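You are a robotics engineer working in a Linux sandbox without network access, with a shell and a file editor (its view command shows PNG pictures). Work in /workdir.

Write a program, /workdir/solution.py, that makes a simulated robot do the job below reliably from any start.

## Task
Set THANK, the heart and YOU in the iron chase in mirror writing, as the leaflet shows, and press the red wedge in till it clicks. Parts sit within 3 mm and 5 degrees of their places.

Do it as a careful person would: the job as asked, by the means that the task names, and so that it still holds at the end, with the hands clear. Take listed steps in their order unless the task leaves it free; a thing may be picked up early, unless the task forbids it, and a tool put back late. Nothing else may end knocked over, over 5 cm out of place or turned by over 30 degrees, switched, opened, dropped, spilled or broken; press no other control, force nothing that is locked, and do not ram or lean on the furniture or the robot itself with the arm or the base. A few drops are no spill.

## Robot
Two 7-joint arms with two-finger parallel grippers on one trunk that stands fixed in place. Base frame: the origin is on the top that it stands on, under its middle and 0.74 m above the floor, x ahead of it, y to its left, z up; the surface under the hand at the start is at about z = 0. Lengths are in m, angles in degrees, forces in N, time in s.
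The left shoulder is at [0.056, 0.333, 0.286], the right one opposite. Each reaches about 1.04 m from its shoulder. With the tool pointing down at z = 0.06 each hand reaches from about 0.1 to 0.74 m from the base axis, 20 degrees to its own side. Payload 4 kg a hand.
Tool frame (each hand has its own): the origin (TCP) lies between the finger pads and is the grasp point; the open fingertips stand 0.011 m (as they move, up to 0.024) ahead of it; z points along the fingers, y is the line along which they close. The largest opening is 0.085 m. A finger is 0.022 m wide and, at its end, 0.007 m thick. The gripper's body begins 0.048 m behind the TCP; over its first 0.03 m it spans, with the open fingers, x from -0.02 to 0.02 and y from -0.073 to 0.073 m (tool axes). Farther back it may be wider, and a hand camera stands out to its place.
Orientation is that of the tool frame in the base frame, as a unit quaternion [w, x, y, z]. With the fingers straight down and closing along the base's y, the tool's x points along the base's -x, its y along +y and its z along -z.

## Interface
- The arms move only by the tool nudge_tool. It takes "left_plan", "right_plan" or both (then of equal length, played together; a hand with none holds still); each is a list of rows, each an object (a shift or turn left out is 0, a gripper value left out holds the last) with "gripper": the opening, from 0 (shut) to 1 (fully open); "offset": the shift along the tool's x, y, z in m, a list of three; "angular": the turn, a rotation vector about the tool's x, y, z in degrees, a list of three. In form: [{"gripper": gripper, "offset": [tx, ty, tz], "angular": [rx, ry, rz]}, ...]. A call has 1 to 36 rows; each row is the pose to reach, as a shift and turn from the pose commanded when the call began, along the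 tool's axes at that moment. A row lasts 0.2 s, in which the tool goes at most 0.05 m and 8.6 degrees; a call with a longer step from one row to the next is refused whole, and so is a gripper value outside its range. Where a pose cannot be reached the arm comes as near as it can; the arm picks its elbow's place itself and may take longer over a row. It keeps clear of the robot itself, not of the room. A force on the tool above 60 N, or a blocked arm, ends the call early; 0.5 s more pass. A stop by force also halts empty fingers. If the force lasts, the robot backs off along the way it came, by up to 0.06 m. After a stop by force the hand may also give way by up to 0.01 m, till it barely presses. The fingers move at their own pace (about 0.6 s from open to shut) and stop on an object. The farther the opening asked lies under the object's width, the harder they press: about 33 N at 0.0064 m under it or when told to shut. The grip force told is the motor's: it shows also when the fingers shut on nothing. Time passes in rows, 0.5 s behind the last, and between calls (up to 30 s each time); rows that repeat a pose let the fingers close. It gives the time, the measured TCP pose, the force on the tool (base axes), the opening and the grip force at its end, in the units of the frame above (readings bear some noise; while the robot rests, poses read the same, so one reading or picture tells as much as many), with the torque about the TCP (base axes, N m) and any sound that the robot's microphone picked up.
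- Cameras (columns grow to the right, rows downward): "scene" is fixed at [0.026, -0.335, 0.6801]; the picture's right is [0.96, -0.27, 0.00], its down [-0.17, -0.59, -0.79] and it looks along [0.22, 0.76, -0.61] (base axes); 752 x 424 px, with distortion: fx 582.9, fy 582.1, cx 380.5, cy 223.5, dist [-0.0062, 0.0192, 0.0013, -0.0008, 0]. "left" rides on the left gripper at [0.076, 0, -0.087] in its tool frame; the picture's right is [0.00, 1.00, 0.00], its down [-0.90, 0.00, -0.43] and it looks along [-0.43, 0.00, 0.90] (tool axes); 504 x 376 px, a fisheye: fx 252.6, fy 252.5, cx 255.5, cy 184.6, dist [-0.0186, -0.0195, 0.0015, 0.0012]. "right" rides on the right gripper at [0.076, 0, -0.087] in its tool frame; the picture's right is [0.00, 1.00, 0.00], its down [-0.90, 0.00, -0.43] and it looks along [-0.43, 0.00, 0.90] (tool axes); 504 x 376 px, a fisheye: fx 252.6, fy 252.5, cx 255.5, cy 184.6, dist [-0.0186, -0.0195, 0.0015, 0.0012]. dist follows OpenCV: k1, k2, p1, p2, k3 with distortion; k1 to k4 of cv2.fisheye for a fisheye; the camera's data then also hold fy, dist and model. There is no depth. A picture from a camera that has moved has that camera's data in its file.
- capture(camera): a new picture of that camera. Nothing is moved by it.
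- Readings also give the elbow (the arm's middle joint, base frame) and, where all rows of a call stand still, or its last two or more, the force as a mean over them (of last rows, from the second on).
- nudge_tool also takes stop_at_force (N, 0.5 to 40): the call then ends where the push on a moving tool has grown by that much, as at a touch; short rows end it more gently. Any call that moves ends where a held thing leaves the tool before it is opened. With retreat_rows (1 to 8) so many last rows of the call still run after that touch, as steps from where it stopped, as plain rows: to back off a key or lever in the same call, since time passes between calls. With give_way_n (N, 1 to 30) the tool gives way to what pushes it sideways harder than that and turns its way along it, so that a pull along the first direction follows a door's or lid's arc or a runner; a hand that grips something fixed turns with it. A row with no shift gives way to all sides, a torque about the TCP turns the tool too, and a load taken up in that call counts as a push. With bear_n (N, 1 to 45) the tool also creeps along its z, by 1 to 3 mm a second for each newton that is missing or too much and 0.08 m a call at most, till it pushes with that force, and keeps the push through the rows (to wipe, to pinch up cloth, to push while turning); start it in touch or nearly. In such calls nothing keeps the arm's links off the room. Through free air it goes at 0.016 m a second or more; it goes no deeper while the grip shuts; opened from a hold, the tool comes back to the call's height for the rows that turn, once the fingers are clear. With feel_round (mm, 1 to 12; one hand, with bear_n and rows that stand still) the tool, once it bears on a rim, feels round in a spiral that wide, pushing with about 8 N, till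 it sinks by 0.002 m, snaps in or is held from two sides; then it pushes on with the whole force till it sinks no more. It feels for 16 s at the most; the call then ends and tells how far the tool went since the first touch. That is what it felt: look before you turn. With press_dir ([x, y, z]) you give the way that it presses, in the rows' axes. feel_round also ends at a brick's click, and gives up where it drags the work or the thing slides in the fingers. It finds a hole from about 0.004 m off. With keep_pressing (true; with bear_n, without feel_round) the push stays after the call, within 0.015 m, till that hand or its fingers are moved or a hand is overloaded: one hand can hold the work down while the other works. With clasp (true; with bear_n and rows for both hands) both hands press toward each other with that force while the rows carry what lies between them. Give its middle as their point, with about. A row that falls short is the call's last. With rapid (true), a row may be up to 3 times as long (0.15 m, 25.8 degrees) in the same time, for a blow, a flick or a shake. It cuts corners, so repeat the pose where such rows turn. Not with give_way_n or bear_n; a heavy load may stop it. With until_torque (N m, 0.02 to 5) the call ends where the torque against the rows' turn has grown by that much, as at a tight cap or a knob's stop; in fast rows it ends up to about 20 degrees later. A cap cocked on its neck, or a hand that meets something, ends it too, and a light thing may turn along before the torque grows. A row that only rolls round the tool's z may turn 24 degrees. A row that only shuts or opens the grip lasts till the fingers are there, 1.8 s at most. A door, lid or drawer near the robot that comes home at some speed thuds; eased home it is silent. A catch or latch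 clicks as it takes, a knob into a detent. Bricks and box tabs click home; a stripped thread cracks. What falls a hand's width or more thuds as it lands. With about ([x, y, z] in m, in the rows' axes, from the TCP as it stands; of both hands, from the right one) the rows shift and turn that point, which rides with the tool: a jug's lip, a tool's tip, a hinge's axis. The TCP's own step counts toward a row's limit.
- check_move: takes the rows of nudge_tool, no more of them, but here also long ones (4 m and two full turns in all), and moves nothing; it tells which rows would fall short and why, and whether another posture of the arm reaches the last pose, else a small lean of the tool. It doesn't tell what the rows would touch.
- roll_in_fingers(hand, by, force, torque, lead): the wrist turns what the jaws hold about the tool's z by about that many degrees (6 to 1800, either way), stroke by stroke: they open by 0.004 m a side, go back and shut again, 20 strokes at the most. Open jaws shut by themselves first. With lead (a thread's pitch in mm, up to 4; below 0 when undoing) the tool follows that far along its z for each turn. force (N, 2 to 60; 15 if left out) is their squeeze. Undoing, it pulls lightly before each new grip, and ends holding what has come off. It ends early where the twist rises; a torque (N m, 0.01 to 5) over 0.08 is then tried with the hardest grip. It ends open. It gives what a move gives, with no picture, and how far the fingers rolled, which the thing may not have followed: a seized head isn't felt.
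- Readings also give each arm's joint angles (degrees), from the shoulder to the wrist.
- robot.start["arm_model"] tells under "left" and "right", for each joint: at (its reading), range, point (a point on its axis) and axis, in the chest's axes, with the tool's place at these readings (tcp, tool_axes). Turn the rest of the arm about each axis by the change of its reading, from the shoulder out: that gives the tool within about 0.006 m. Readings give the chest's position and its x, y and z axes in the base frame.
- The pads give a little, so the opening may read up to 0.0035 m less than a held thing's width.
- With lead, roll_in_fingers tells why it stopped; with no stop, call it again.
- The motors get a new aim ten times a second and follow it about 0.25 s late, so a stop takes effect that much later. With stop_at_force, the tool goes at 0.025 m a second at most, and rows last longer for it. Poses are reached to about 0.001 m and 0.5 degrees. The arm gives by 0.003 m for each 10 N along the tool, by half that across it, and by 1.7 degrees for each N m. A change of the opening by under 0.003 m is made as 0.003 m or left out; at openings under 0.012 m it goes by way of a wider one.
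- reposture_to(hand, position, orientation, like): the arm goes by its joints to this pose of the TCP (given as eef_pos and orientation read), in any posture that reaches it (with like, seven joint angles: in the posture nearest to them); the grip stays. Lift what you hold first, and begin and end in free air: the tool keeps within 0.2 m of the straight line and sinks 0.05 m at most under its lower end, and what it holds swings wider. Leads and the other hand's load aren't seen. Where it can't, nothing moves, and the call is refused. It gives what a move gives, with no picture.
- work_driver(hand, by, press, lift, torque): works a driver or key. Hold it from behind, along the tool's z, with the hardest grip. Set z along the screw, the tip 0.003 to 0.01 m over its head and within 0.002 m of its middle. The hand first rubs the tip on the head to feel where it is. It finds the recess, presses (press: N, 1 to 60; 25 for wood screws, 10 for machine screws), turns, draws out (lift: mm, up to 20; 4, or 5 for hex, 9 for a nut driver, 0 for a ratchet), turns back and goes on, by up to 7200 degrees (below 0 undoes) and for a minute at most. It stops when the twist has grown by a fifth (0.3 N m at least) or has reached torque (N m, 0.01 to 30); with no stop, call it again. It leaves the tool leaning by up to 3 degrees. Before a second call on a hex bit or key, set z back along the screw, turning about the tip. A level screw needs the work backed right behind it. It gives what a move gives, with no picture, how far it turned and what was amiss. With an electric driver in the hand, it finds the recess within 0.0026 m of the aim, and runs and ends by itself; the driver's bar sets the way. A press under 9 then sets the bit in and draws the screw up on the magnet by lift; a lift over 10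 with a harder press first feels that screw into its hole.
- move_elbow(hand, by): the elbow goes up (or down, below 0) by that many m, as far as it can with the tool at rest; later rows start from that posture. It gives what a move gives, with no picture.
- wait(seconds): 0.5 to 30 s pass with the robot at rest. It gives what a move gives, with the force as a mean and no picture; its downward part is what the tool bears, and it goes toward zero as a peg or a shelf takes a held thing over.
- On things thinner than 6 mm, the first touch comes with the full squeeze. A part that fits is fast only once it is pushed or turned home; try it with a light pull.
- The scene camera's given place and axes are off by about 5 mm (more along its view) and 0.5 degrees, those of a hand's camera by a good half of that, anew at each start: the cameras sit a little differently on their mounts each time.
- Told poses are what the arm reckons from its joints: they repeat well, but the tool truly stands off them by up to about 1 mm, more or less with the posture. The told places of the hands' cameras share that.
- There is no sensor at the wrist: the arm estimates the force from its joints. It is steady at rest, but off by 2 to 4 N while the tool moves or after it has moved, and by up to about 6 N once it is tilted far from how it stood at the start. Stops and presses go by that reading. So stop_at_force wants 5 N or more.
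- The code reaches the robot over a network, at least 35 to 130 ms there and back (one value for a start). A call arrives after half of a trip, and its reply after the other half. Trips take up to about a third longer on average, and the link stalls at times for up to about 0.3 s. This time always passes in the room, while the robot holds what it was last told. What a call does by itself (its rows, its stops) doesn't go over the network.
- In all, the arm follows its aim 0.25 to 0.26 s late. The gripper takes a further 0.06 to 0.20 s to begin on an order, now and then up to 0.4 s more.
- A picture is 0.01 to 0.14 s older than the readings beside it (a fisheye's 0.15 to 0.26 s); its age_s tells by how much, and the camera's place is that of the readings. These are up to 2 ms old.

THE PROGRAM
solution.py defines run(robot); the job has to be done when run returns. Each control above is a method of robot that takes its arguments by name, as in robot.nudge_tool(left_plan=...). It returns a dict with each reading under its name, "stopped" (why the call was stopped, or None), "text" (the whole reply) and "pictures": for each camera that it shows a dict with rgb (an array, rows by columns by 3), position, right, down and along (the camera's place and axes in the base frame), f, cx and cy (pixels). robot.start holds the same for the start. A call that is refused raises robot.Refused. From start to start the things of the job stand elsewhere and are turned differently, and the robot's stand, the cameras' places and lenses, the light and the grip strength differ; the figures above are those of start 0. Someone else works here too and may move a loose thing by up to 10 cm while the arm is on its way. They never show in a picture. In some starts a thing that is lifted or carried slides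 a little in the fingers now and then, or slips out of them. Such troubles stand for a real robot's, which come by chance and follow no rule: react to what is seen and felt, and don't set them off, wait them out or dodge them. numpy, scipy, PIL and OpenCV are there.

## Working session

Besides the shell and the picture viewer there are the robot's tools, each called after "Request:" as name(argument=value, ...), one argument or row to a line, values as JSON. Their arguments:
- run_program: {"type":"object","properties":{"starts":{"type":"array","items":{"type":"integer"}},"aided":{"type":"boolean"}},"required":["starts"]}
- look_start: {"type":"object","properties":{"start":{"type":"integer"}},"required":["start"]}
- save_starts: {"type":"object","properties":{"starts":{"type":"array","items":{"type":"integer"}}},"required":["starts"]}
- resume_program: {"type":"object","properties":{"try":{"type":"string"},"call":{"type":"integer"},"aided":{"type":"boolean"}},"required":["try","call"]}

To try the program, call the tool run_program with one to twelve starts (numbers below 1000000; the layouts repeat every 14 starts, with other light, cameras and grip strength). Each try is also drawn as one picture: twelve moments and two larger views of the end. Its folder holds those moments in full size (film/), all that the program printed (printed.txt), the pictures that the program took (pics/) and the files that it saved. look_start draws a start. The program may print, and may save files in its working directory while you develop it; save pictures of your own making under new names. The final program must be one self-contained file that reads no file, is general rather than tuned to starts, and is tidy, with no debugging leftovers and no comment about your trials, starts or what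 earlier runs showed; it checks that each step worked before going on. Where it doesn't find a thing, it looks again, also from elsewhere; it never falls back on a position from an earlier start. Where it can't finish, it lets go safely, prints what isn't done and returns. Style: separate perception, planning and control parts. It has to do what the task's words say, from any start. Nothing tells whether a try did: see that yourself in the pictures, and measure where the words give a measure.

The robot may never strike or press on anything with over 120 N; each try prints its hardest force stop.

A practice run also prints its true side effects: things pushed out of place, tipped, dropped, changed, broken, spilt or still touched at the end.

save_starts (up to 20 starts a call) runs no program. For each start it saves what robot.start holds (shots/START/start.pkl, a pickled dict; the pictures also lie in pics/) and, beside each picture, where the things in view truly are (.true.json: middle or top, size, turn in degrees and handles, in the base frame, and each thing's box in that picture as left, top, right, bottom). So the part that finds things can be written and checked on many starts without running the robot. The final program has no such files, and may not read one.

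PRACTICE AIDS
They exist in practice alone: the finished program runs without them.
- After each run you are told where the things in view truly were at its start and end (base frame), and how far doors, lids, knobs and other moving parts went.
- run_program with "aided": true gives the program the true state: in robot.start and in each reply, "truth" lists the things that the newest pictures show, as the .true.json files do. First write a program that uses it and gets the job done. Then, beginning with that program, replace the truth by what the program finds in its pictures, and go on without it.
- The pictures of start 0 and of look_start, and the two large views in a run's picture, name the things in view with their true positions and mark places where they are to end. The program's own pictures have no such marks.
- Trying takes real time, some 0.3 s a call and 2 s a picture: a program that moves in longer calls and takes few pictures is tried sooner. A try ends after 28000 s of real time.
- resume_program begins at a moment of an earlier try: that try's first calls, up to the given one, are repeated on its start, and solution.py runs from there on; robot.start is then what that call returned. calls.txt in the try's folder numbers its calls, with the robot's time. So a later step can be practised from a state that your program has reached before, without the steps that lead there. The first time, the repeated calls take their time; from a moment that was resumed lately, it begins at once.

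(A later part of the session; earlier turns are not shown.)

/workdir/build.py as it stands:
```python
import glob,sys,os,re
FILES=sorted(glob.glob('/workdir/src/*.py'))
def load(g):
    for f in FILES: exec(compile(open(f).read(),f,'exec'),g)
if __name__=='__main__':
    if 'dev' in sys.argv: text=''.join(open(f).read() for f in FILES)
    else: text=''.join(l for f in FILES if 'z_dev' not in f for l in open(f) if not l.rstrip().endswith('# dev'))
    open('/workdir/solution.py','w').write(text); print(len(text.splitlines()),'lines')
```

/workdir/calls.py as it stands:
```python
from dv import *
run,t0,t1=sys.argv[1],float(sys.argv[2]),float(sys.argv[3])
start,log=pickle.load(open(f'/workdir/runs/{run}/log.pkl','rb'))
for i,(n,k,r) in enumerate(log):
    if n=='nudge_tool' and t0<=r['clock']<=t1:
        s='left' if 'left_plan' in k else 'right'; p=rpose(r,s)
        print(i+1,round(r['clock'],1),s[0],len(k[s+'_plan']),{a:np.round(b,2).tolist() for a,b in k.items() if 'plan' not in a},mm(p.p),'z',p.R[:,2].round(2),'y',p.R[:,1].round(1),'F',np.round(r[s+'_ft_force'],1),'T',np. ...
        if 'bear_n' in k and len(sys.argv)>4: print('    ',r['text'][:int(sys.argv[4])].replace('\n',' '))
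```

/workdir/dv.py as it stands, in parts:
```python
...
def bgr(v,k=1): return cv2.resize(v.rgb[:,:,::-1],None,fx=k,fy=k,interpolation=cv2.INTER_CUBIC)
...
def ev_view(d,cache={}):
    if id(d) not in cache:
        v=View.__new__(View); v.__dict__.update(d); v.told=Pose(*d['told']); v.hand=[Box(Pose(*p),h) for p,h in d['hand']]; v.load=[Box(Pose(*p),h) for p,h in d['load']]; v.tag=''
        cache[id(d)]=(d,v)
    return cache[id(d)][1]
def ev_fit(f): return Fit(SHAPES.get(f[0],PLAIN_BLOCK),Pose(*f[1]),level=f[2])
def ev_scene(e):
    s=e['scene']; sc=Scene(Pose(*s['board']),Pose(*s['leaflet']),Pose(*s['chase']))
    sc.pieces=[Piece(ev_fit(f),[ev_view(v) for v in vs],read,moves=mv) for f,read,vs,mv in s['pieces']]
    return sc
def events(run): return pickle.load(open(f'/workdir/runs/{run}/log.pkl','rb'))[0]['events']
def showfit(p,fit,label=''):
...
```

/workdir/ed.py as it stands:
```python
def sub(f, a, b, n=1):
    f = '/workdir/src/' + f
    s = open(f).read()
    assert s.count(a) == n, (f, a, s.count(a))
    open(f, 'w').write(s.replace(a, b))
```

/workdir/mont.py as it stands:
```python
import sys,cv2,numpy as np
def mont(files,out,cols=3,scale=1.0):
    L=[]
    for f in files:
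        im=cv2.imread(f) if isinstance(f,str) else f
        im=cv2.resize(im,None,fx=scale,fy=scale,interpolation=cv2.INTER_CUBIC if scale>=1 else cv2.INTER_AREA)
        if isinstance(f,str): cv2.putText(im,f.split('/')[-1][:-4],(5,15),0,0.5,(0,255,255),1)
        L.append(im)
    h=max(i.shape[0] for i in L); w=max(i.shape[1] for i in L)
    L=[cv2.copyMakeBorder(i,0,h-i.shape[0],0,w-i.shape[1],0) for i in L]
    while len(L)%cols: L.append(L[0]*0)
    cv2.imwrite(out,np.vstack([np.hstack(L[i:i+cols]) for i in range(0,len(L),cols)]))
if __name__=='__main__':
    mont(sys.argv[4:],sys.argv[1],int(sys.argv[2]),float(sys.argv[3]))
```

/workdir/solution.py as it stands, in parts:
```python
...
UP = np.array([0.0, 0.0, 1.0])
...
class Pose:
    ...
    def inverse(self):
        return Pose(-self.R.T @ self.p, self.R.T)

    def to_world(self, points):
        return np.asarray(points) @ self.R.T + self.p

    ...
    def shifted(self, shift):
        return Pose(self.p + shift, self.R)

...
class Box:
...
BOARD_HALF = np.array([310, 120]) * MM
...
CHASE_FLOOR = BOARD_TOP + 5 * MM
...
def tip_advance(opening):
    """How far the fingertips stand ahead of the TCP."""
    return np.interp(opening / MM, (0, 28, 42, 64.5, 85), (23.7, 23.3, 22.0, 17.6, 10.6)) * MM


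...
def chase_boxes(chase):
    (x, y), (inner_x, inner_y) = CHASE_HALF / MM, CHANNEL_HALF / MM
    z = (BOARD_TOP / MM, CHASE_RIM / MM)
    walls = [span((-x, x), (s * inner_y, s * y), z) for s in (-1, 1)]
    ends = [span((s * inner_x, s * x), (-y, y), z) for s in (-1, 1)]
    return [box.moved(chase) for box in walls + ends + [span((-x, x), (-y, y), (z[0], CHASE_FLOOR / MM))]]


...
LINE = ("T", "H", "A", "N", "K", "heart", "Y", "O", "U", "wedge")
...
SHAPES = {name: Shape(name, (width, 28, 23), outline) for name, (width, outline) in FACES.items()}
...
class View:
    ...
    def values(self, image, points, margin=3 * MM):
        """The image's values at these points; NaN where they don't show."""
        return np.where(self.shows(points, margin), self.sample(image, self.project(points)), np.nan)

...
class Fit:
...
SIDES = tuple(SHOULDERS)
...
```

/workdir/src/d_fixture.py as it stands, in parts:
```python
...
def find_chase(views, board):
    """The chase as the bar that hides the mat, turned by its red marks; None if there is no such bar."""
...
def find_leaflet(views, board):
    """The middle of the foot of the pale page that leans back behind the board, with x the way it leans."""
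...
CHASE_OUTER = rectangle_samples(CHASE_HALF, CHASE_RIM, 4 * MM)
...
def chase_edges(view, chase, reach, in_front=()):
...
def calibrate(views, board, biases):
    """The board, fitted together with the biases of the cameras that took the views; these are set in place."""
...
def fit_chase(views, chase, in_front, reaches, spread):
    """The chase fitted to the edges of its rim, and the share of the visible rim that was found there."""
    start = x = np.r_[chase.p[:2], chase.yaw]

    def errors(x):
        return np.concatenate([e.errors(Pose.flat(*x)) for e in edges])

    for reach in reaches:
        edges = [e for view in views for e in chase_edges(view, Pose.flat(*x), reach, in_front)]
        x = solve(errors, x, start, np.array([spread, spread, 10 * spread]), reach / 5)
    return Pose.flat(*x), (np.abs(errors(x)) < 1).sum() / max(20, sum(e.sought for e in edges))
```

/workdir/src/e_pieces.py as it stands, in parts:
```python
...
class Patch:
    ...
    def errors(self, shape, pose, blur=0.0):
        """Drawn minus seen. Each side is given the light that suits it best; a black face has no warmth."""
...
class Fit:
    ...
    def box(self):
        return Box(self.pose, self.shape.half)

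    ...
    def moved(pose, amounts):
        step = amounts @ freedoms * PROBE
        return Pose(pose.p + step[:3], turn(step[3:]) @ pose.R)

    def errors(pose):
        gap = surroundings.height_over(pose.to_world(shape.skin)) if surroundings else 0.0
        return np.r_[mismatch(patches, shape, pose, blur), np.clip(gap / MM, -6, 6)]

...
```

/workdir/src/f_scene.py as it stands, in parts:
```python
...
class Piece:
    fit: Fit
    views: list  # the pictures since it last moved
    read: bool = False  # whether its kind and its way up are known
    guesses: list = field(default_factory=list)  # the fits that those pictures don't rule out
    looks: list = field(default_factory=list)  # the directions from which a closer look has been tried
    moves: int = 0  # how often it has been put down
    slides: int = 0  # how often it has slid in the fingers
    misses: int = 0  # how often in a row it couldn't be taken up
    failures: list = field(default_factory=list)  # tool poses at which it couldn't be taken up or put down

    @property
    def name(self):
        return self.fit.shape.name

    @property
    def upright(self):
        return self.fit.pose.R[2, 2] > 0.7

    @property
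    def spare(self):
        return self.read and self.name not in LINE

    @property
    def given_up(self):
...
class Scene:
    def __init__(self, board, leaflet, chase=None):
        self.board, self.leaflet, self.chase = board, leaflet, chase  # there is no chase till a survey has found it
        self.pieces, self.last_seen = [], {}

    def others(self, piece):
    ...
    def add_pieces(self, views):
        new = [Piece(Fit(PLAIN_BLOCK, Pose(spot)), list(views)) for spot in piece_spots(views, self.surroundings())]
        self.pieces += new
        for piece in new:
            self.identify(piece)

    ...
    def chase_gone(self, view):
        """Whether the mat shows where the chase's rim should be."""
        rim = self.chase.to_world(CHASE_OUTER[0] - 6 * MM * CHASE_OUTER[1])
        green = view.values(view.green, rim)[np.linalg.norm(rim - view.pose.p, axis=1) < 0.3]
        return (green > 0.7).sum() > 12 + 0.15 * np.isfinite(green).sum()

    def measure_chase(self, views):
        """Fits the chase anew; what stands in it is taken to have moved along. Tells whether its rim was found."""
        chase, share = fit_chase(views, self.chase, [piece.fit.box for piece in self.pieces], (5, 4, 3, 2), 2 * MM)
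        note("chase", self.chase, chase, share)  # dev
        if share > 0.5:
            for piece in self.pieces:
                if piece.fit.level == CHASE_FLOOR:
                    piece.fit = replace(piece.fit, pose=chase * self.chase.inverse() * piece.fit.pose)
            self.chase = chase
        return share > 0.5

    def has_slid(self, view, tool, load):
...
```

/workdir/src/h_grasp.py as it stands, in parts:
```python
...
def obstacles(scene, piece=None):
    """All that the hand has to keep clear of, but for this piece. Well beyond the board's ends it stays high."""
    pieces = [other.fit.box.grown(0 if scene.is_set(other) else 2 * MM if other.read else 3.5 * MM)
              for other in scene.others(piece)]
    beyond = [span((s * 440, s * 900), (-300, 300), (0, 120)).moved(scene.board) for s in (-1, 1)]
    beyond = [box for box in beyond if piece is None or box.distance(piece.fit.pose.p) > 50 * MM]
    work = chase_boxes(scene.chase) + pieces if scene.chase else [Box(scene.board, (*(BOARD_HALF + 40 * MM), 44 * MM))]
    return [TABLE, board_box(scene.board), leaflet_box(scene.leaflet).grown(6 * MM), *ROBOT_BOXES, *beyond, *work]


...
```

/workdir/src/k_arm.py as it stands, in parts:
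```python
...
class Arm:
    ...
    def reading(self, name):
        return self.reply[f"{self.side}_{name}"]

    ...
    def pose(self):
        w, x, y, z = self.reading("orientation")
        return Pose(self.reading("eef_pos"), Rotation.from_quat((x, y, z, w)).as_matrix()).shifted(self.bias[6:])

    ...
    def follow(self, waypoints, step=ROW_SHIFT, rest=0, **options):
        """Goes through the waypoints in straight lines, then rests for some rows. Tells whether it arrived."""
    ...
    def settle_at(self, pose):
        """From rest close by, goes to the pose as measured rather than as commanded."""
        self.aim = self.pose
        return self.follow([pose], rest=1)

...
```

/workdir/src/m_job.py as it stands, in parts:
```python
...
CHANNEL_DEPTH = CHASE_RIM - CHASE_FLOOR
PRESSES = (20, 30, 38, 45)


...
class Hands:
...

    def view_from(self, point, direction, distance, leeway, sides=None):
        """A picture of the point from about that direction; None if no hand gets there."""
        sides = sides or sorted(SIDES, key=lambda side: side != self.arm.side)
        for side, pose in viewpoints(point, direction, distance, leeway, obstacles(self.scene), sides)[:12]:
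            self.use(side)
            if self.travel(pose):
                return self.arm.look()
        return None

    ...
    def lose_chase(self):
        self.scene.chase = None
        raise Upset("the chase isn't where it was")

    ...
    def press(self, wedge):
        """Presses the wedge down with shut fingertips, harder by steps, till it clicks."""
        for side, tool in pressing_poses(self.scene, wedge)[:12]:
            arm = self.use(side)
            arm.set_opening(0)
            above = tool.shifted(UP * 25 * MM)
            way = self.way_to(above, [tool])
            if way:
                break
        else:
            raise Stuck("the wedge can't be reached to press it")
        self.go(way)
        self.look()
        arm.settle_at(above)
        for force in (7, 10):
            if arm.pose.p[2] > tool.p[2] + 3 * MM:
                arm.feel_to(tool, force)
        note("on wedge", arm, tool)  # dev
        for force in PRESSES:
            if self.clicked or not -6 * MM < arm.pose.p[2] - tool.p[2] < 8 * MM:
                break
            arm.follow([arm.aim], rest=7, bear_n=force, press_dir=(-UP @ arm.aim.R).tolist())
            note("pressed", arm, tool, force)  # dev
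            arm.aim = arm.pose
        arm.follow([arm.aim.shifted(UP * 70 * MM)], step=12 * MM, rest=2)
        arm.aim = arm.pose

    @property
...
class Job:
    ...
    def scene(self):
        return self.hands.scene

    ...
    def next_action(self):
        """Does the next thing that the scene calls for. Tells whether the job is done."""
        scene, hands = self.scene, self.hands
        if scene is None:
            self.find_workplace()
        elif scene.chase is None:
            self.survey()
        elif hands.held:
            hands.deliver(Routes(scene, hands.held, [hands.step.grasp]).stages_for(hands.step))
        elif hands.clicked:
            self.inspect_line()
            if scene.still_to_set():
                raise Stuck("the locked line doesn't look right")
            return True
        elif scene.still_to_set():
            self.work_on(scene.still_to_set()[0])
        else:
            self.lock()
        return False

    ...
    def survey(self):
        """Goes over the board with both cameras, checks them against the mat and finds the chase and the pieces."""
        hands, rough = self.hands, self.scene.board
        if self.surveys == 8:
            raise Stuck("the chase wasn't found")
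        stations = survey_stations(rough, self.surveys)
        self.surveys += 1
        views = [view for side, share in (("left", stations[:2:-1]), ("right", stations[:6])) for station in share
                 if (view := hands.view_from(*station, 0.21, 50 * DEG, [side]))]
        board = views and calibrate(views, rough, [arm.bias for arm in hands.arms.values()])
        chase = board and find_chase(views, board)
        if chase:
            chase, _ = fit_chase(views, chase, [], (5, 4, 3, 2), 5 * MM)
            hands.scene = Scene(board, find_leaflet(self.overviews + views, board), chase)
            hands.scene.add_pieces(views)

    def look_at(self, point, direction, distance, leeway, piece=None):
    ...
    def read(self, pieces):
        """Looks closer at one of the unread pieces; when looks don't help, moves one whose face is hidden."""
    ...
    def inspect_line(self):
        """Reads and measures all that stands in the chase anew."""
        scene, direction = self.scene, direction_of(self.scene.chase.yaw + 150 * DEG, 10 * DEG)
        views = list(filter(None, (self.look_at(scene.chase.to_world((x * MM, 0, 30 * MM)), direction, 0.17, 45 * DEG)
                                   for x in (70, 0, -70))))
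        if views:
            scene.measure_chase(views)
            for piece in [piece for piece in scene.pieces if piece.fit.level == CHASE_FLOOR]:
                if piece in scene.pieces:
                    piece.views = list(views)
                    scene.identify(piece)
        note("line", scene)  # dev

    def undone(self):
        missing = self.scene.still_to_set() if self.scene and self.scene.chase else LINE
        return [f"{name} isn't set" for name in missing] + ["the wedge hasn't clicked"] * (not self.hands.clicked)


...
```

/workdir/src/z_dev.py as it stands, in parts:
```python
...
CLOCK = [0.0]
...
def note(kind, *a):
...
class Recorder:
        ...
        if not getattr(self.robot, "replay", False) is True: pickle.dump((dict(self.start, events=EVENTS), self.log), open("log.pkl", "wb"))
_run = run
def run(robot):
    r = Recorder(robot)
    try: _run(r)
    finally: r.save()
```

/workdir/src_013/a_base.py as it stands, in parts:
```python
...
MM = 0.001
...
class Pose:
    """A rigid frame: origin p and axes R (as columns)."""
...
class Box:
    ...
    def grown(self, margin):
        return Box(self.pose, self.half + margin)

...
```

```bash
cd /workdir; export OMP_NUM_THREADS=1 OPENBLAS_NUM_THREADS=1; python3 calls.py 017_start69 884 900 | cut -c1-250; python3 - <<'E'
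import pickle
s,log=pickle.load(open('/workdir/runs/017_start69/log.pkl','rb'))
for n,k,r in log:
    if 'bear_n' in k and r['clock']>885 and r['clock']<900: print({a:b for a,b in k.items() if 'plan' not in a}); print(r['text'][:900]); print()
E
```

```text
595 884.0 r 4 {} [257.9, 396.0, 95.5] z [-0.    0.21 -0.98] y [ 1.  0. -0.] F [ 0.4 -1.1  1.2] T [ 0.04  0.04 -0.05] w 39.9  
597 886.0 r 1 {} [257.9, 395.9, 95.1] z [-0.    0.21 -0.98] y [ 1.  0. -0.] F [ 0.3 -1.1  1.2] T [ 0.04  0.03 -0.05] w 0.0  
599 887.6 r 4 {} [257.5, 400.7, 84.3] z [ 0.    0.25 -0.97] y [1. 0. 0.] F [-0.1 -0.4  0. ] T [-0.04  0.1  -0.05] w 0.0  
601 888.9 r 2 {} [257.4, 402.2, 84.1] z [-0.    0.26 -0.97] y [ 1.  0. -0.] F [0.1 0.1 0.1] T [ 0.04  0.16 -0.12] w 0.0  
602 890.5 r 5 {'stop_at_force': 7} [257.5, 402.8, 61.4] z [-0.    0.26 -0.97] y [ 1.  0. -0.] F [ 1.7 -1.1  2.3] T [ 0.09  0.41 -0.04] w 0.0  
603 892.7 r 8 {'bear_n': 20, 'press_dir': [-0.26, 0.0, 0.97]} [258.3, 406.6, 60.5] z [-0.    0.27 -0.96] y [1. 0. 0.] F [-0.4 -3.6 19.6] T [-0.08  0.15 -0.04] w 0.0  
604 895.0 r 8 {'bear_n': 30, 'press_dir': [-0.27, -0.0, 0.96]} [258.7, 409.8, 59.7] z [ 0.    0.29 -0.96] y [1. 0. 0.] F [-0.6 -4.3 29.6] T [-0.24  0.17 -0.05] w 0.0  
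605 896.2 r 8 {'bear_n': 38, 'press_dir': [-0.29, -0.0, 0.96]} [258.1, 411.7, 50.6] z [-0.    0.29 -0.96] y [1. 0. 0.] F [-0.7  1.5  2.1] T [-0.02  0.05 -0.22] w 0.0  
606 898.4 r 8 {} [257.8, 410.8, 119.8] z [ 0.    0.29 -0.96] y [1. 0. 0.] F [1.1 0.2 0. ] T [-0.23  0.26 -0.07] w 0.0  
{'bear_n': 20, 'press_dir': [-0.25881904510252074, 2.3488104081255522e-17, 0.9659258262890685]}
clock: 892.7
left_eef_pos: [0.2109, 0.6567, 0.2691]
left_orientation: [0.001, 0.843, 0.538, 0.001]
left_ft_force: [-0.7, 0.2, -1.1]
left_mean force: [-0.77, 0.22, -1.11]
left_ft_torque: [-0.13, -0.18, -0.17]
left_gripper_width: 0.0325
left_grasp_force: 0.0
left_joint angles: [-22.8, 12.2, 52.1, 104.5, -10.6, 68.3, 13.1]
left_elbow: [0.143, 0.3729, 0.6961]
right_eef_pos: [0.2583, 0.4066, 0.0605]
right_orientation: [-0.098, 0.7, 0.701, 0.098]
right_ft_force: [-0.4, -3.6, 19.6]
right_mean force: [0.06, -3.65, 15.8]
right_ft_torque: [-0.08, 0.15, -0.04]
right_gripper_width: 0.0
right_grasp_force: 32.2
right_joint angles: [67.5, 67.1, -18.2, 42.3, 14.4, 56.8, 11.3]
right_elbow: [0.2141, 0.0249, 0.451]
right joints allow a turn about the tool's z of: [210.0, -180.0]
chest position: [-0.0001, -0.0, 0.2858]
chest axes: [[1.0, 0.0, 0.0002], [0.0, 1.0, 0.0003], [-0.0002, -0.0003, 1.0]]
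stops so fa

{'bear_n': 30, 'press_dir': [-0.2744288728164548, -0.0001958807086484271, 0.9616073811049071]}
clock: 895.0
left_eef_pos: [0.2109, 0.6566, 0.2692]
left_orientation: [0.001, 0.843, 0.538, 0.001]
left_ft_force: [-0.8, 0.3, -1.1]
left_mean force: [-0.78, 0.21, -1.09]
left_ft_torque: [-0.15, -0.2, -0.19]
left_gripper_width: 0.0325
left_grasp_force: 0.0
left_joint angles: [-22.8, 12.2, 52.1, 104.5, -10.6, 68.3, 13.1]
left_elbow: [0.143, 0.3729, 0.6961]
right_eef_pos: [0.2587, 0.4098, 0.0597]
right_orientation: [-0.102, 0.699, 0.7, 0.104]
right_ft_force: [-0.6, -4.3, 29.6]
right_mean force: [-0.65, -4.33, 27.09]
right_ft_torque: [-0.24, 0.17, -0.05]
right_gripper_width: 0.0
right_grasp_force: 32.2
right_joint angles: [67.4, 67.0, -18.2, 43.0, 14.4, 55.4, 11.1]
right_elbow: [0.214, 0.0249, 0.452]
right joints allow a turn about the tool's z of: [210.0, -180.0]
chest position: [-0.0002, -0.0, 0.2858]
chest axes: [[1.0, 0.0, 0.0003], [0.0, 1.0, 0.0004], [-0.0003, -0.0004, 1.0]]
stops so fa

{'bear_n': 38, 'press_dir': [-0.28824359560361307, -0.0030045378122684208, 0.9575524018799366]}
clock: 896.2
left_eef_pos: [0.2109, 0.6567, 0.2689]
left_orientation: [0.001, 0.843, 0.538, 0.001]
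left_ft_force: [-0.8, 0.3, -0.8]
left_mean force: [-0.81, 0.25, -1.08]
left_ft_torque: [-0.18, -0.18, -0.12]
left_gripper_width: 0.0325
left_grasp_force: 0.0
left_joint angles: [-22.8, 12.2, 52.1, 104.5, -10.5, 68.3, 13.1]
left_elbow: [0.143, 0.3729, 0.6961]
right_eef_pos: [0.2581, 0.4117, 0.0506]
right_orientation: [-0.103, 0.699, 0.7, 0.103]
right_ft_force: [-0.7, 1.5, 2.1]
right_mean force: [-0.78, -3.57, 31.24]
right_ft_torque: [-0.02, 0.05, -0.22]
right_gripper_width: 0.0
right_grasp_force: 32.4
right_joint angles: [67.5, 67.9, -18.2, 42.7, 14.4, 54.8, 11.2]
right_elbow: [0.2138, 0.027, 0.446]
right joints allow a turn about the tool's z of: [210.0, -180.0]
chest position: [-0.0001, 0.0001, 0.2858]
chest axes: [[1.0, 0.0, 0.0], [0.0, 1.0, 0.0], [0.0, 0.0, 1.0]]
stops so far: 2, the har
```

```bash
cd /workdir; export OMP_NUM_THREADS=1 OPENBLAS_NUM_THREADS=1; awk '$1>=555' runs/017_start52/log.txt | grep -v "identify\|over rim" | cut -c1-150 | head -120
```

```text
557 picked: U err[0.2, 0.0, -0.0] short0.3 w28.1
560 hold: U best[-1.5, 0.0, 2.0] ratio 4.05 firm 38
560 chase: d[0.3, -0.3, 0.0] r[0.0, 0.0, 0.1] share0.76
565 entry: err[-0.0, -0.6, -0.1] a0.3 F[-0.9, 0.6, 1.8] [0.0, 0.0025] 
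566 slid: err[-0.5, 1.4, 0.5] a0.3 F[-1.3, 1.5, 1.6] [] 
570 confirm: U d[0.2, 0.5, -0.0] r[0.0, 0.0, 0.9] miss0.05 vis0.98
570 action: --- wedge pieces wSETHANKhYOU
576 chase: d[-0.2, -0.1, 0.0] r[0.0, 0.0, -0.1] share0.66
576 line: wedge[393.6, 75.1] T[-0.6, 0.1] H[-0.1, 0.5] A[0.4, 0.1] N[0.4, 0.1] K[0.4, 0.1] heart[0.4, 0.1] Y[0.2, 0.1] O[-0.4, 0.1] U[-1.1, -0.3]
576 action: --- wedge pieces wSETHANKhYOU
576 step: wedge[331.0, 5.0, 19.0] up[0.0, 0.0, 1.0] y164 L9 right w28 tilt 12>12 to wedge[256.0, 399.0, 24.0] up[0.0, 0.0, 1.0] y-90 L14
583 confirm: wedge d[0.0, 0.0, 0.0] r[0.0, 0.0, 0.0] miss0.02 vis0.98
589 picked: wedge err[-0.4, 0.6, 0.4] short0.3 w28.1
594 hold: wedge best[6.0, -0.0, -0.0] ratio 1.00 firm 68
594 chase: d[0.1, -0.3, 0.0] r[0.0, 0.0, -0.1] share0.96
600 stopped: right [-0.3, -0.1, 2.3] F[-1.4, -0.4, 3.5] stopped in row 3 (right hand): the force on the tool changed by as much as was asked; the comm
600 entry: err[-0.3, -0.1, 2.3] a0.3 F[-1.4, -0.4, 3.5] [0.0, 0.0] 
603 unseen: wedge[256.0, 398.0, 24.0] up[0.0, -0.0, 1.0] y-90 L14
609 stopped: right [0.0, 0.3, 2.3] F[-1.2, 0.5, 2.9] stopped in row 5 (right hand): the force on the tool changed by as much as was asked; the command
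609 on wedge: err[0.0, 0.3, 2.3] a0.3 F[-1.2, 0.5, 2.9] [] 
611 pressed: err[0.9, 4.7, 1.0] a0.9 F[-2.5, -4.8, 19.5] [20.0] 
613 pressed: err[-0.4, 6.8, -9.2] a1.0 F[-5.0, -5.5, 30.3] [30.0] 
621 chase: d[1.6, -0.2, 0.0] r[0.0, 0.0, -0.1] share0.53
621 line: H[7.7, 0.2] U[131.7, 0.3] K[1.2, 0.1] heart[5.5, -0.2] U[41.6, -0.1] K[-68.8, -0.0] T[-175.1, -0.3] wedge[0.1, -0.2]
621 action: --- T pieces SEHU?K?hU?K?T?w
630 action: --- T pieces SEHU?K?hU?K?T?wK?
637 confirm: T d[-0.2, -0.6, -0.0] r[0.0, 0.0, -2.1] miss0.17 vis0.85
637 action: --- T pieces SEHU?K?hU?K?T?wK?
649 confirm: T d[-0.2, 0.6, -0.0] r[0.0, 0.0, 7.5] miss0.16 vis0.66
649 action: --- T pieces SEHU?K?hU?K?T?wK?
649 check: right hand would fall short: row 35 (row 35: the arm would meet the other arm; short by 0.001 m and 5.0 degrees; no clear posture reaches t
649 check: right hand would fall short: row 34, 35 (row 34: the arm would meet the other arm; short by 0.002 m and 3.0 degrees; no clear posture reach
649 check: right hand would fall short: row 30, 31, 32, 33, 34, 35 (row 30: the arm would meet the other arm; short by 0.008 m and 7.0 degrees; no cle
649 check: right hand would fall short: row 26, 27, 28, 29, 30, 31, 32, 33, 34, 35 (row 26: the arm would meet the other arm; short by 0.002 m and 9.0
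649 check: right hand would fall short: row 34, 35 (row 34: the arm would meet the other arm; short by 0.013 m and 8.0 degrees; no clear posture reach
649 check: right hand would fall short: row 34, 35 (row 34: the arm would meet the other arm; short by 0.007 m and 2.0 degrees; no clear posture reach
649 check: right hand would fall short: row 34, 35 (row 34: the arm would meet the other arm; short by 0.028 m and 6.0 degrees; no clear posture reach
666 confirm: T d[-0.9, -0.9, -0.0] r[-0.0, -0.0, 5.6] miss0.17 vis0.76
666 action: --- T pieces SEHU?K?hU?K?T?wK?
681 confirm: T d[0.4, 0.2, -0.0] r[-0.0, -0.0, -3.2] miss0.17 vis0.89
681 action: --- T pieces SEHU?K?hU?K?T?wK?
692 unseen: K[254.0, 196.0, 28.0] up[0.0, 1.0, 0.0] y91 L14
692 action: --- T pieces SEHU?K?hU?K?T?wK?
696 confirm: K d[6.4, 0.0, -0.2] r[0.0, 1.4, 0.0] miss0.27 vis0.57
696 action: --- T pieces SEU?K?hU?K?T?wK?
702 confirm: K d[5.1, 0.0, 7.8] r[0.0, -42.5, 0.0] miss0.49 vis0.56
702 action: --- T pieces SEU?K?hU?K?T?wA?
711 confirm: A d[2.2, 9.6, 12.3] r[9.7, 8.0, -8.0] miss0.64 vis0.97
711 action: --- T pieces SEU?hU?K?T?wA?H?
719 confirm: H d[1.0, -3.8, 0.0] r[0.0, 0.0, 11.5] miss0.45 vis0.77
719 action: --- T pieces SEU?hU?K?T?wA?A?
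729 confirm: A d[1.9, 3.1, 0.0] r[0.0, 0.0, -25.3] miss0.30 vis0.59
729 action: --- T pieces SEU?hU?K?T?wA?K?
732 confirm: K d[-0.8, 0.3, 0.0] r[0.0, 0.0, -4.0] miss0.15 vis0.56
732 action: --- T pieces SEU?hU?K?T?wA?Y?
743 confirm: Y d[-10.9, -5.9, -1.9] r[-13.3, 11.6, 40.4] miss0.48 vis0.98
743 action: --- T pieces SEU?hU?K?T?wA?A?
755 gone: A[248.0, 204.0, 41.0] up[-0.9, 0.3, 0.0] y80 LNone 0.14
755 confirm: A d[4.9, -4.8, 2.8] r[6.7, -9.5, -27.8] miss0.30 vis0.95
755 action: --- T pieces SEU?hU?K?T?wK?
760 confirm: K d[0.5, 2.2, 0.0] r[0.0, 0.0, 2.9] miss0.35 vis0.81
760 action: --- T pieces SEU?hU?K?T?wK?A?
767 confirm: A d[11.6, 9.1, 3.9] r[6.2, -1.8, -14.2] miss0.36 vis0.65
767 action: --- T pieces SEU?hU?K?T?wK?Y?
776 gone: Y[271.0, 209.0, 46.0] up[0.6, -0.5, 0.6] y55 LNone 0.15
776 action: --- T pieces SEU?hU?K?T?wK?
782 confirm: K d[0.2, 3.8, 0.0] r[0.0, 0.0, 8.4] miss0.32 vis0.83
782 action: --- T pieces SEU?hU?K?T?wH?
786 confirm: H d[0.4, 0.8, 0.0] r[0.0, 0.0, 0.9] miss0.23 vis0.78
786 action: --- T pieces SEU?hU?K?T?wH?
794 confirm: H d[-1.7, 1.1, 0.0] r[0.0, 0.0, 3.6] miss0.37 vis0.83
794 action: --- T pieces SEU?hU?K?T?wH?H?
801 confirm: H d[-0.0, -0.9, 5.0] r[4.2, 0.0, 0.0] miss0.54 vis0.60
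801 action: --- T pieces SEU?hU?K?T?wH?A?
806 confirm: A d[6.2, 5.8, 14.7] r[0.1, 0.0, -0.0] miss0.30 vis0.79
806 action: --- T pieces SEU?hU?K?T?wH?N?
809 confirm: N d[0.0, 0.0, -6.5] r[0.4, 0.0, 0.0] miss0.45 vis0.93
809 action: --- T pieces SEU?hU?K?T?wH?H?
819 gone: H[276.0, 210.0, 46.0] up[-0.6, -0.3, 0.7] y141 LNone 0.15
819 action: --- T pieces SEU?hU?K?T?wH?H?
825 confirm: H d[-2.0, -4.4, 0.0] r[0.0, 0.0, 11.8] miss0.56 vis0.98
825 action: --- T pieces SEU?hU?K?T?wH?A?
831 confirm: A d[2.9, -5.5, 6.4] r[-4.9, -0.1, 2.1] miss0.54 vis0.67
831 action: --- T pieces SEU?hU?K?T?wH?Y?
836 confirm: Y d[0.1, -0.3, 0.0] r[0.0, 0.0, -2.8] miss0.34 vis0.58
836 action: --- T pieces SEU?hU?K?T?wH?h?
840 confirm: heart d[1.2, 3.0, 6.5] r[-0.2, -0.2, 0.1] miss0.50 vis0.80
840 action: --- T pieces SEU?hU?K?T?wH?T?
849 gone: T[277.0, 212.0, 42.0] up[0.8, 0.3, -0.6] y179 LNone 0.15
849 action: --- T pieces SEU?hU?K?T?wH?Y?
855 confirm: Y d[-3.8, -4.8, 6.1] r[-0.5, 3.4, 2.4] miss0.46 vis1.00
855 action: --- T pieces SEU?hU?K?T?wH?
864 confirm: H d[0.3, 0.4, 0.0] r[0.0, 0.0, -0.5] miss0.37 vis0.79
864 action: --- T pieces SEU?hU?K?T?wA?
874 confirm: A d[-0.0, -1.9, 0.0] r[0.0, 0.0, 4.0] miss0.26 vis0.85
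874 action: --- T pieces SEU?hU?K?T?wA?
883 confirm: A d[0.0, 1.2, 0.0] r[0.0, 0.0, -2.8] miss0.33 vis0.75
883 action: --- T pieces SEU?hU?K?T?wA?H?
890 confirm: H d[0.0, 1.1, 5.0] r[-2.1, -0.0, 0.0] miss0.48 vis0.67
890 action: --- T pieces SEU?hU?K?T?wA?h?
899 gone: heart[276.0, 207.0, 47.0] up[0.6, -0.5, -0.6] y-56 LNone 0.15
899 action: --- T pieces SEU?hU?K?T?wA?A?
908 confirm: A d[0.0, 4.3, 22.4] r[-27.3, 0.0, 0.0] miss0.36 vis0.76
908 action: --- T pieces SEU?hU?K?T?wA?T?
912 confirm: T d[2.4, 3.0, 0.0] r[0.0, 0.0, 16.5] miss0.38 vis0.69
912 action: --- T pieces SEU?hU?K?T?wA?T?
921 confirm: T d[11.5, 3.0, 0.0] r[0.0, 0.0, 1.9] miss0.41 vis0.97
921 action: --- T pieces SEU?hU?K?T?wA?Y?
930 confirm: Y d[9.2, 2.3, 0.0] r[0.0, 0.0, -2.8] miss0.36 vis0.64
930 action: --- T pieces SEU?hU?K?T?wA?T?
935 confirm: T d[4.2, -9.3, 4.0] r[-2.6, 4.4, 13.0] miss0.40 vis0.97
935 action: --- T pieces SEU?hU?K?T?wA?T?
944 confirm: T d[9.8, -5.3, -3.6] r[-1.3, -0.1, -3.4] miss0.51 vis0.99
944 action: --- T pieces SEU?hU?K?T?wA?A?
951 confirm: A d[-0.1, -0.1, -0.2] r[2.9, 1.1, -2.0] miss0.47 vis1.00
951 action: --- T pieces SEU?hU?K?T?wA?
957 confirm: A d[0.5, -1.2, 0.0] r[0.0, 0.0, 7.2] miss0.27 vis0.85
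957 action: --- T pieces SEU?hU?K?T?wA?
968 confirm: A d[-0.0, 1.6, 0.0] r[0.0, 0.0, -2.5] miss0.32 vis0.75
968 action: --- T pieces SEU?hU?K?T?wA?
```

```bash
cd /workdir; export OMP_NUM_THREADS=1 OPENBLAS_NUM_THREADS=1; cat > t6.py <<'E'
from dv import *
ims=[]
for spec in sys.argv[1:]:
    run,T=spec.split(':'); e=[e for e in events(run) if e['kind']=='hold' and e['t']<float(T)+1][-1]
    sc=ev_scene(e); v=ev_view(e['views'][0]); v.load=[ev_fit(e['load']).box.grown(2*MM).moved(Pose(*e['tool']))]
    fr=[p.fit.box for p in sc.pieces]; c,share=fit_chase([v],sc.chase,fr,(5,4,3,2),2*MM)
    im=bgr(v,2); im=np.uint8(255*(im/255.)**0.7)
    for ed in chase_edges(v,c,2,fr):
        print(ed.sought,len(ed.points))
        for p,er in zip(ed.pixels,ed.errors(c)): cv2.circle(im,tuple(np.int32((p+0.5)*2-0.5)),2,(0,255,0) if abs(er)<1 else (0,0,255),-1)
    print(share); ims.append(im)
mont(ims,'v/t.png',2)
E
python3 t6.py 017_start55:468
```

```text
30 16
26 22
0.375
```

View /workdir/v/t.png

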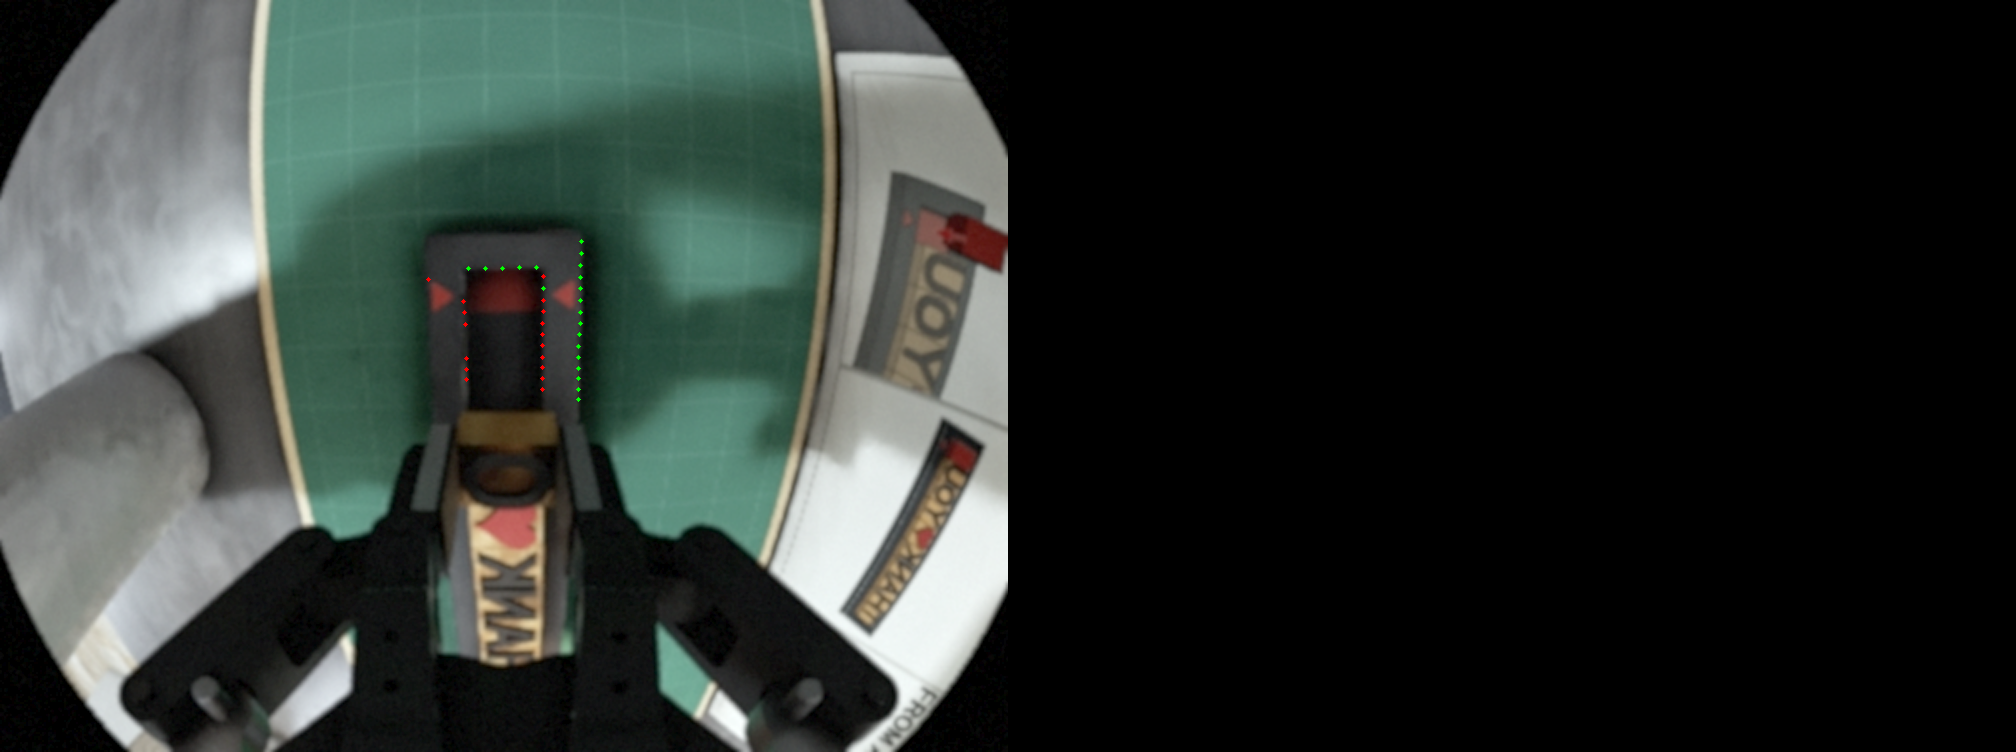

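```bash
cd /workdir; cat > e1.py <<'E'
from ed import sub
sub('d_fixture.py','(np.abs(errors(x)) < 1).sum() / max(20','(np.abs(errors(x)) < 1.7).sum() / max(20')
sub('f_scene.py','''    def __init__(self, board, leaflet, chase=None):
        self.board, self.leaflet, self.chase = board, leaflet, chase  # there is no chase till a survey has found it
        self.pieces, self.last_seen = [], {}
''','''    def __init__(self, board, leaflet):
        self.board, self.leaflet, self.chase = board, leaflet, board
        self.surveyed = False  # till a survey has found them, chase and pieces may be anywhere on the board
        self.pieces, self.last_seen = [], {}

    def start_over(self, board, leaflet, chase, views):
        """Takes in a survey. Of what was known before, only the pieces that stand in the chase are kept."""
        self.board, self.leaflet, self.surveyed = board, leaflet, True
        self.pieces = self.in_chase()
        self.move_chase(chase)
        for piece in self.pieces:
            piece.views = list(views)
        self.add_pieces(views)

    def in_chase(self):
        return [piece for piece in self.pieces if piece.fit.level == CHASE_FLOOR]

    def move_chase(self, chase):
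        for piece in self.in_chase():
            piece.fit = replace(piece.fit, pose=chase * self.chase.inverse() * piece.fit.pose)
        self.chase = chase
''')
sub('f_scene.py','''        """Whether the mat shows where the chase's rim should be."""
        rim = self.chase.to_world(CHASE_OUTER[0] - 6 * MM * CHASE_OUTER[1])
        green = view.values(view.green, rim)[np.linalg.norm(rim - view.pose.p, axis=1) < 0.3]
        return (green > 0.7).sum() > 12 + 0.15 * np.isfinite(green).sum()
''','''        """Whether the mat shows where one of the four sides of the chase's rim should be."""
        points, outward = CHASE_OUTER
        rim = self.chase.to_world(points - 4 * MM * outward)
        green = np.where(np.linalg.norm(rim - view.pose.p, axis=1) < 0.3, view.values(view.green, rim), np.nan)
        sides = [green[outward @ way > 0.5] for way in np.unique(outward, axis=0)]
        return any((side > 0.7).sum() > 5 + 0.3 * np.isfinite(side).sum() for side in sides)
''')
sub('f_scene.py','''        if share > 0.5:
            for piece in self.pieces:
                if piece.fit.level == CHASE_FLOOR:
                    piece.fit = replace(piece.fit, pose=chase * self.chase.inverse() * piece.fit.pose)
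            self.chase = chase
        return share > 0.5
''','''        if share > 0.4:
            self.move_chase(chase)
        return share > 0.4
''')
sub('h_grasp.py','''    work = chase_boxes(scene.chase) + pieces if scene.chase else [Box(scene.board, (*(BOARD_HALF + 40 * MM), 44 * MM))]
''','''    anywhere = Box(scene.board, (*(BOARD_HALF + 40 * MM), 44 * MM))
    work = chase_boxes(scene.chase) + pieces if scene.surveyed else [anywhere]
''')
sub('m_job.py','''        self.scene.chase = None
''','''        self.scene.surveyed = False
''')
sub('m_job.py','elif scene.chase is None:','elif not scene.surveyed:')
sub('m_job.py','''        sides = sides or sorted(SIDES, key=lambda side: side != self.arm.side)
        for side, pose in''','''        sides = sorted((side for side in sides if side == self.arm.side or not self.held), key=self.arm.side.__ne__)
        for side, pose in''')
sub('m_job.py','leeway, sides=None):','leeway, sides=SIDES):')
sub('m_job.py','''        board = views and calibrate(views, rough, [arm.bias for arm in hands.arms.values()])
        chase = board and find_chase(views, board)
''','''        board = views and (rough if hands.held else calibrate(views, rough, [arm.bias for arm in hands.arms.values()]))
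        chase = board and find_chase(views, board)
''')
sub('m_job.py','''            hands.scene = Scene(board, find_leaflet(self.overviews + views, board), chase)
            hands.scene.add_pieces(views)
''','''            self.scene.start_over(board, find_leaflet(self.overviews + views, board), chase, views)
''')
sub('m_job.py','''            for piece in [piece for piece in scene.pieces if piece.fit.level == CHASE_FLOOR]:
''','''            for piece in scene.in_chase():
''')
sub('m_job.py','if self.scene and self.scene.chase else LINE','if self.scene else LINE')
sub('m_job.py','''        for force in PRESSES:
            if self.clicked or not -6 * MM < arm.pose.p[2] - tool.p[2] < 8 * MM:
                break
            arm.follow([arm.aim], rest=7, bear_n=force, press_dir=(-UP @ arm.aim.R).tolist())
            note("pressed", arm, tool, force)  # dev
            arm.aim = arm.pose
        arm.follow([arm.aim.shifted(UP * 70 * MM)], step=12 * MM, rest=2)
        arm.aim = arm.pose
''','''        touching = arm.aim
        if arm.pose.p[2] < tool.p[2] + 9 * MM:
            self.bear_down(tool, unloaded)
        arm.follow([touching, touching.shifted(UP * 70 * MM)], step=12 * MM, rest=2)

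    def bear_down(self, seated, unloaded):
        """Pushes down harder by steps till it clicks. Under load the arm would creep sideways, off the wedge,
        so each step also takes back how far the fingertips have slid and how hard they strain sideways."""
        arm, tips = self.arm, (0, 0, tip_advance(0))
        for _ in range(40):
            load, off = arm.force - unloaded, arm.pose.to_world(tips) - seated.to_world(tips)
            note("pressed", arm, seated, *(load))  # dev
            if self.clicked or load[2] > MOST_PRESS or off[2] < -3 * MM or np.linalg.norm(off[:2]) > 6 * MM:
                return
            creep = (off - SIDEWAYS_GIVE * load) * (1, 1, 0)
            if not arm.follow([arm.aim.shifted(-UP * PRESS_STEP - 0.8 * creep)], rest=1):
                return
''')
sub('m_job.py','''        arm.settle_at(above)
''','''        arm.settle_at(above)
        unloaded = arm.force
''')
sub('m_job.py','''PRESSES = (20, 30, 38, 45)
''','''PRESS_STEP, MOST_PRESS = 1.3 * MM, 48.0
SIDEWAYS_GIVE = 0.15 * MM  # for each newton
''')
sub('k_arm.py','''    @property
    def parts(self):''','''    @property
    def force(self):
        return np.array(self.reading("ft_force"))

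    @property
    def parts(self):''')
sub('z_dev.py','''_run = run
def run(robot):
    r = Recorder(robot)
    try: _run(r)
''','''_run = run
RESUME = None
def resumed(job):
    import base64
    s = pickle.loads(base64.b64decode(RESUME)); h = job.hands
    sc = h.scene = Scene(Pose(*s["board"]), Pose(*s["leaflet"])); sc.chase = Pose(*s["chase"]); sc.surveyed = True
    sc.pieces = [Piece(Fit(SHAPES[f[0]], Pose(*f[1]), level=f[2]), [], read, moves=mv) for f, read, _, mv in s["pieces"]]
    for k, b in s["bias"].items(): h.arms[k].bias[:] = b; h.arms[k].aim = h.arms[k].pose
    h.arm = h.arms[s["side"]]; job.proofread = True
    exec(s.get("code", ""), globals(), dict(job=job, h=h, sc=sc))
_init = Job.__init__
def init(self, robot):
    _init(self, robot)
    if RESUME and robot.start["clock"] > 1: CLOCK[0] = robot.start["clock"]; resumed(self)
Job.__init__ = init
def run(robot):
    r = Recorder(robot)
    try: _run(r)
''')
E
python3 e1.py; sed -i 's/sc=Scene(Pose(\*s\[.board.\]),Pose(\*s\[.leaflet.\]),Pose(\*s\[.chase.\]))/sc=Scene(Pose(*s["board"]),Pose(*s["leaflet"])); sc.chase=Pose(*s["chase"]); sc.surveyed=True/' dv.py; grep -n "def ev_scene" -A2 dv.py
cat > mkresume.py <<'E'
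# mkresume.py run t side [code] : dev build that starts from the scene known at time t
from dv import *
import base64,os
run,T,side=sys.argv[1],float(sys.argv[2]),sys.argv[3]
start,log=pickle.load(open(f'/workdir/runs/{run}/log.pkl','rb')); ev=start['events']
s=dict([e for e in ev if e['t']<=T][-1]['scene'],side=side,code=sys.argv[4] if len(sys.argv)>4 else '')
cams={}
for n,k,r in log:
    if n=='capture' and k['camera']!='scene': cams[r['pictures'][k['camera']]['rgb'].tobytes()[200000:200064]]=k['camera']
s['bias']={cams[v['rgb'].tobytes()[200000:200064]]:v['bias'] for e in ev for v in e['views'] if v['rgb'].tobytes()[200000:200064] in cams}
print({k:np.round(b*1e3,1) for k,b in s['bias'].items()},[p[0][0] for p in s['pieces']])
os.system('python3 build.py dev'); t=open('solution.py').read()
open('solution.py','w').write(t.replace('RESUME = None','RESUME = %r'%base64.b64encode(pickle.dumps(s))))
E
export OMP_NUM_THREADS=1 OPENBLAS_NUM_THREADS=1; python3 mkresume.py 017_start69 885 right "sc.pieces.append(Piece(Fit(SHAPES['wedge'],sc.slot('wedge'),level=CHASE_FLOOR),[],True))"; sed -n 590,598p runs/017_start69/calls.txt | cut -c1-100; grep -n "^59[4-6]" runs/017_start69/calls.txt | cut -c1-100
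```

```text
52:def ev_scene(e):
53-    s=e['scene']; sc=Scene(Pose(*s["board"]),Pose(*s["leaflet"])); sc.chase=Pose(*s["chase"]); sc.surveyed=True
54-    sc.pieces=[Piece(ev_fit(f),[ev_view(v) for v in vs],read,moves=mv) for f,read,vs,mv in s['pieces']]
2169 lines
{'left': array([ 0.2, -0.5, -6.9, -3.9, -0.1,  2.3, -0.2, -0.3,  0.3]), 'right': array([ 3.7, -1. , -3.6, -1.3,  1.8, -3.5,  0.2,  0.3,  0.3])} ['S', 'E', 'T', 'H', 'A', 'N', 'K', 'heart', 'Y', 'O', 'U']
590 878.3 s nudge_tool
591 879.4 s nudge_tool
592 880.6 s nudge_tool
593 881.6 s nudge_tool
594 882.6 s nudge_tool
595 884.0 s nudge_tool
596 884.2 s capture
597 886.0 s nudge_tool
598 886.1 s check_move
594:594 882.6 s nudge_tool
595:595 884.0 s nudge_tool
596:596 884.2 s capture
```

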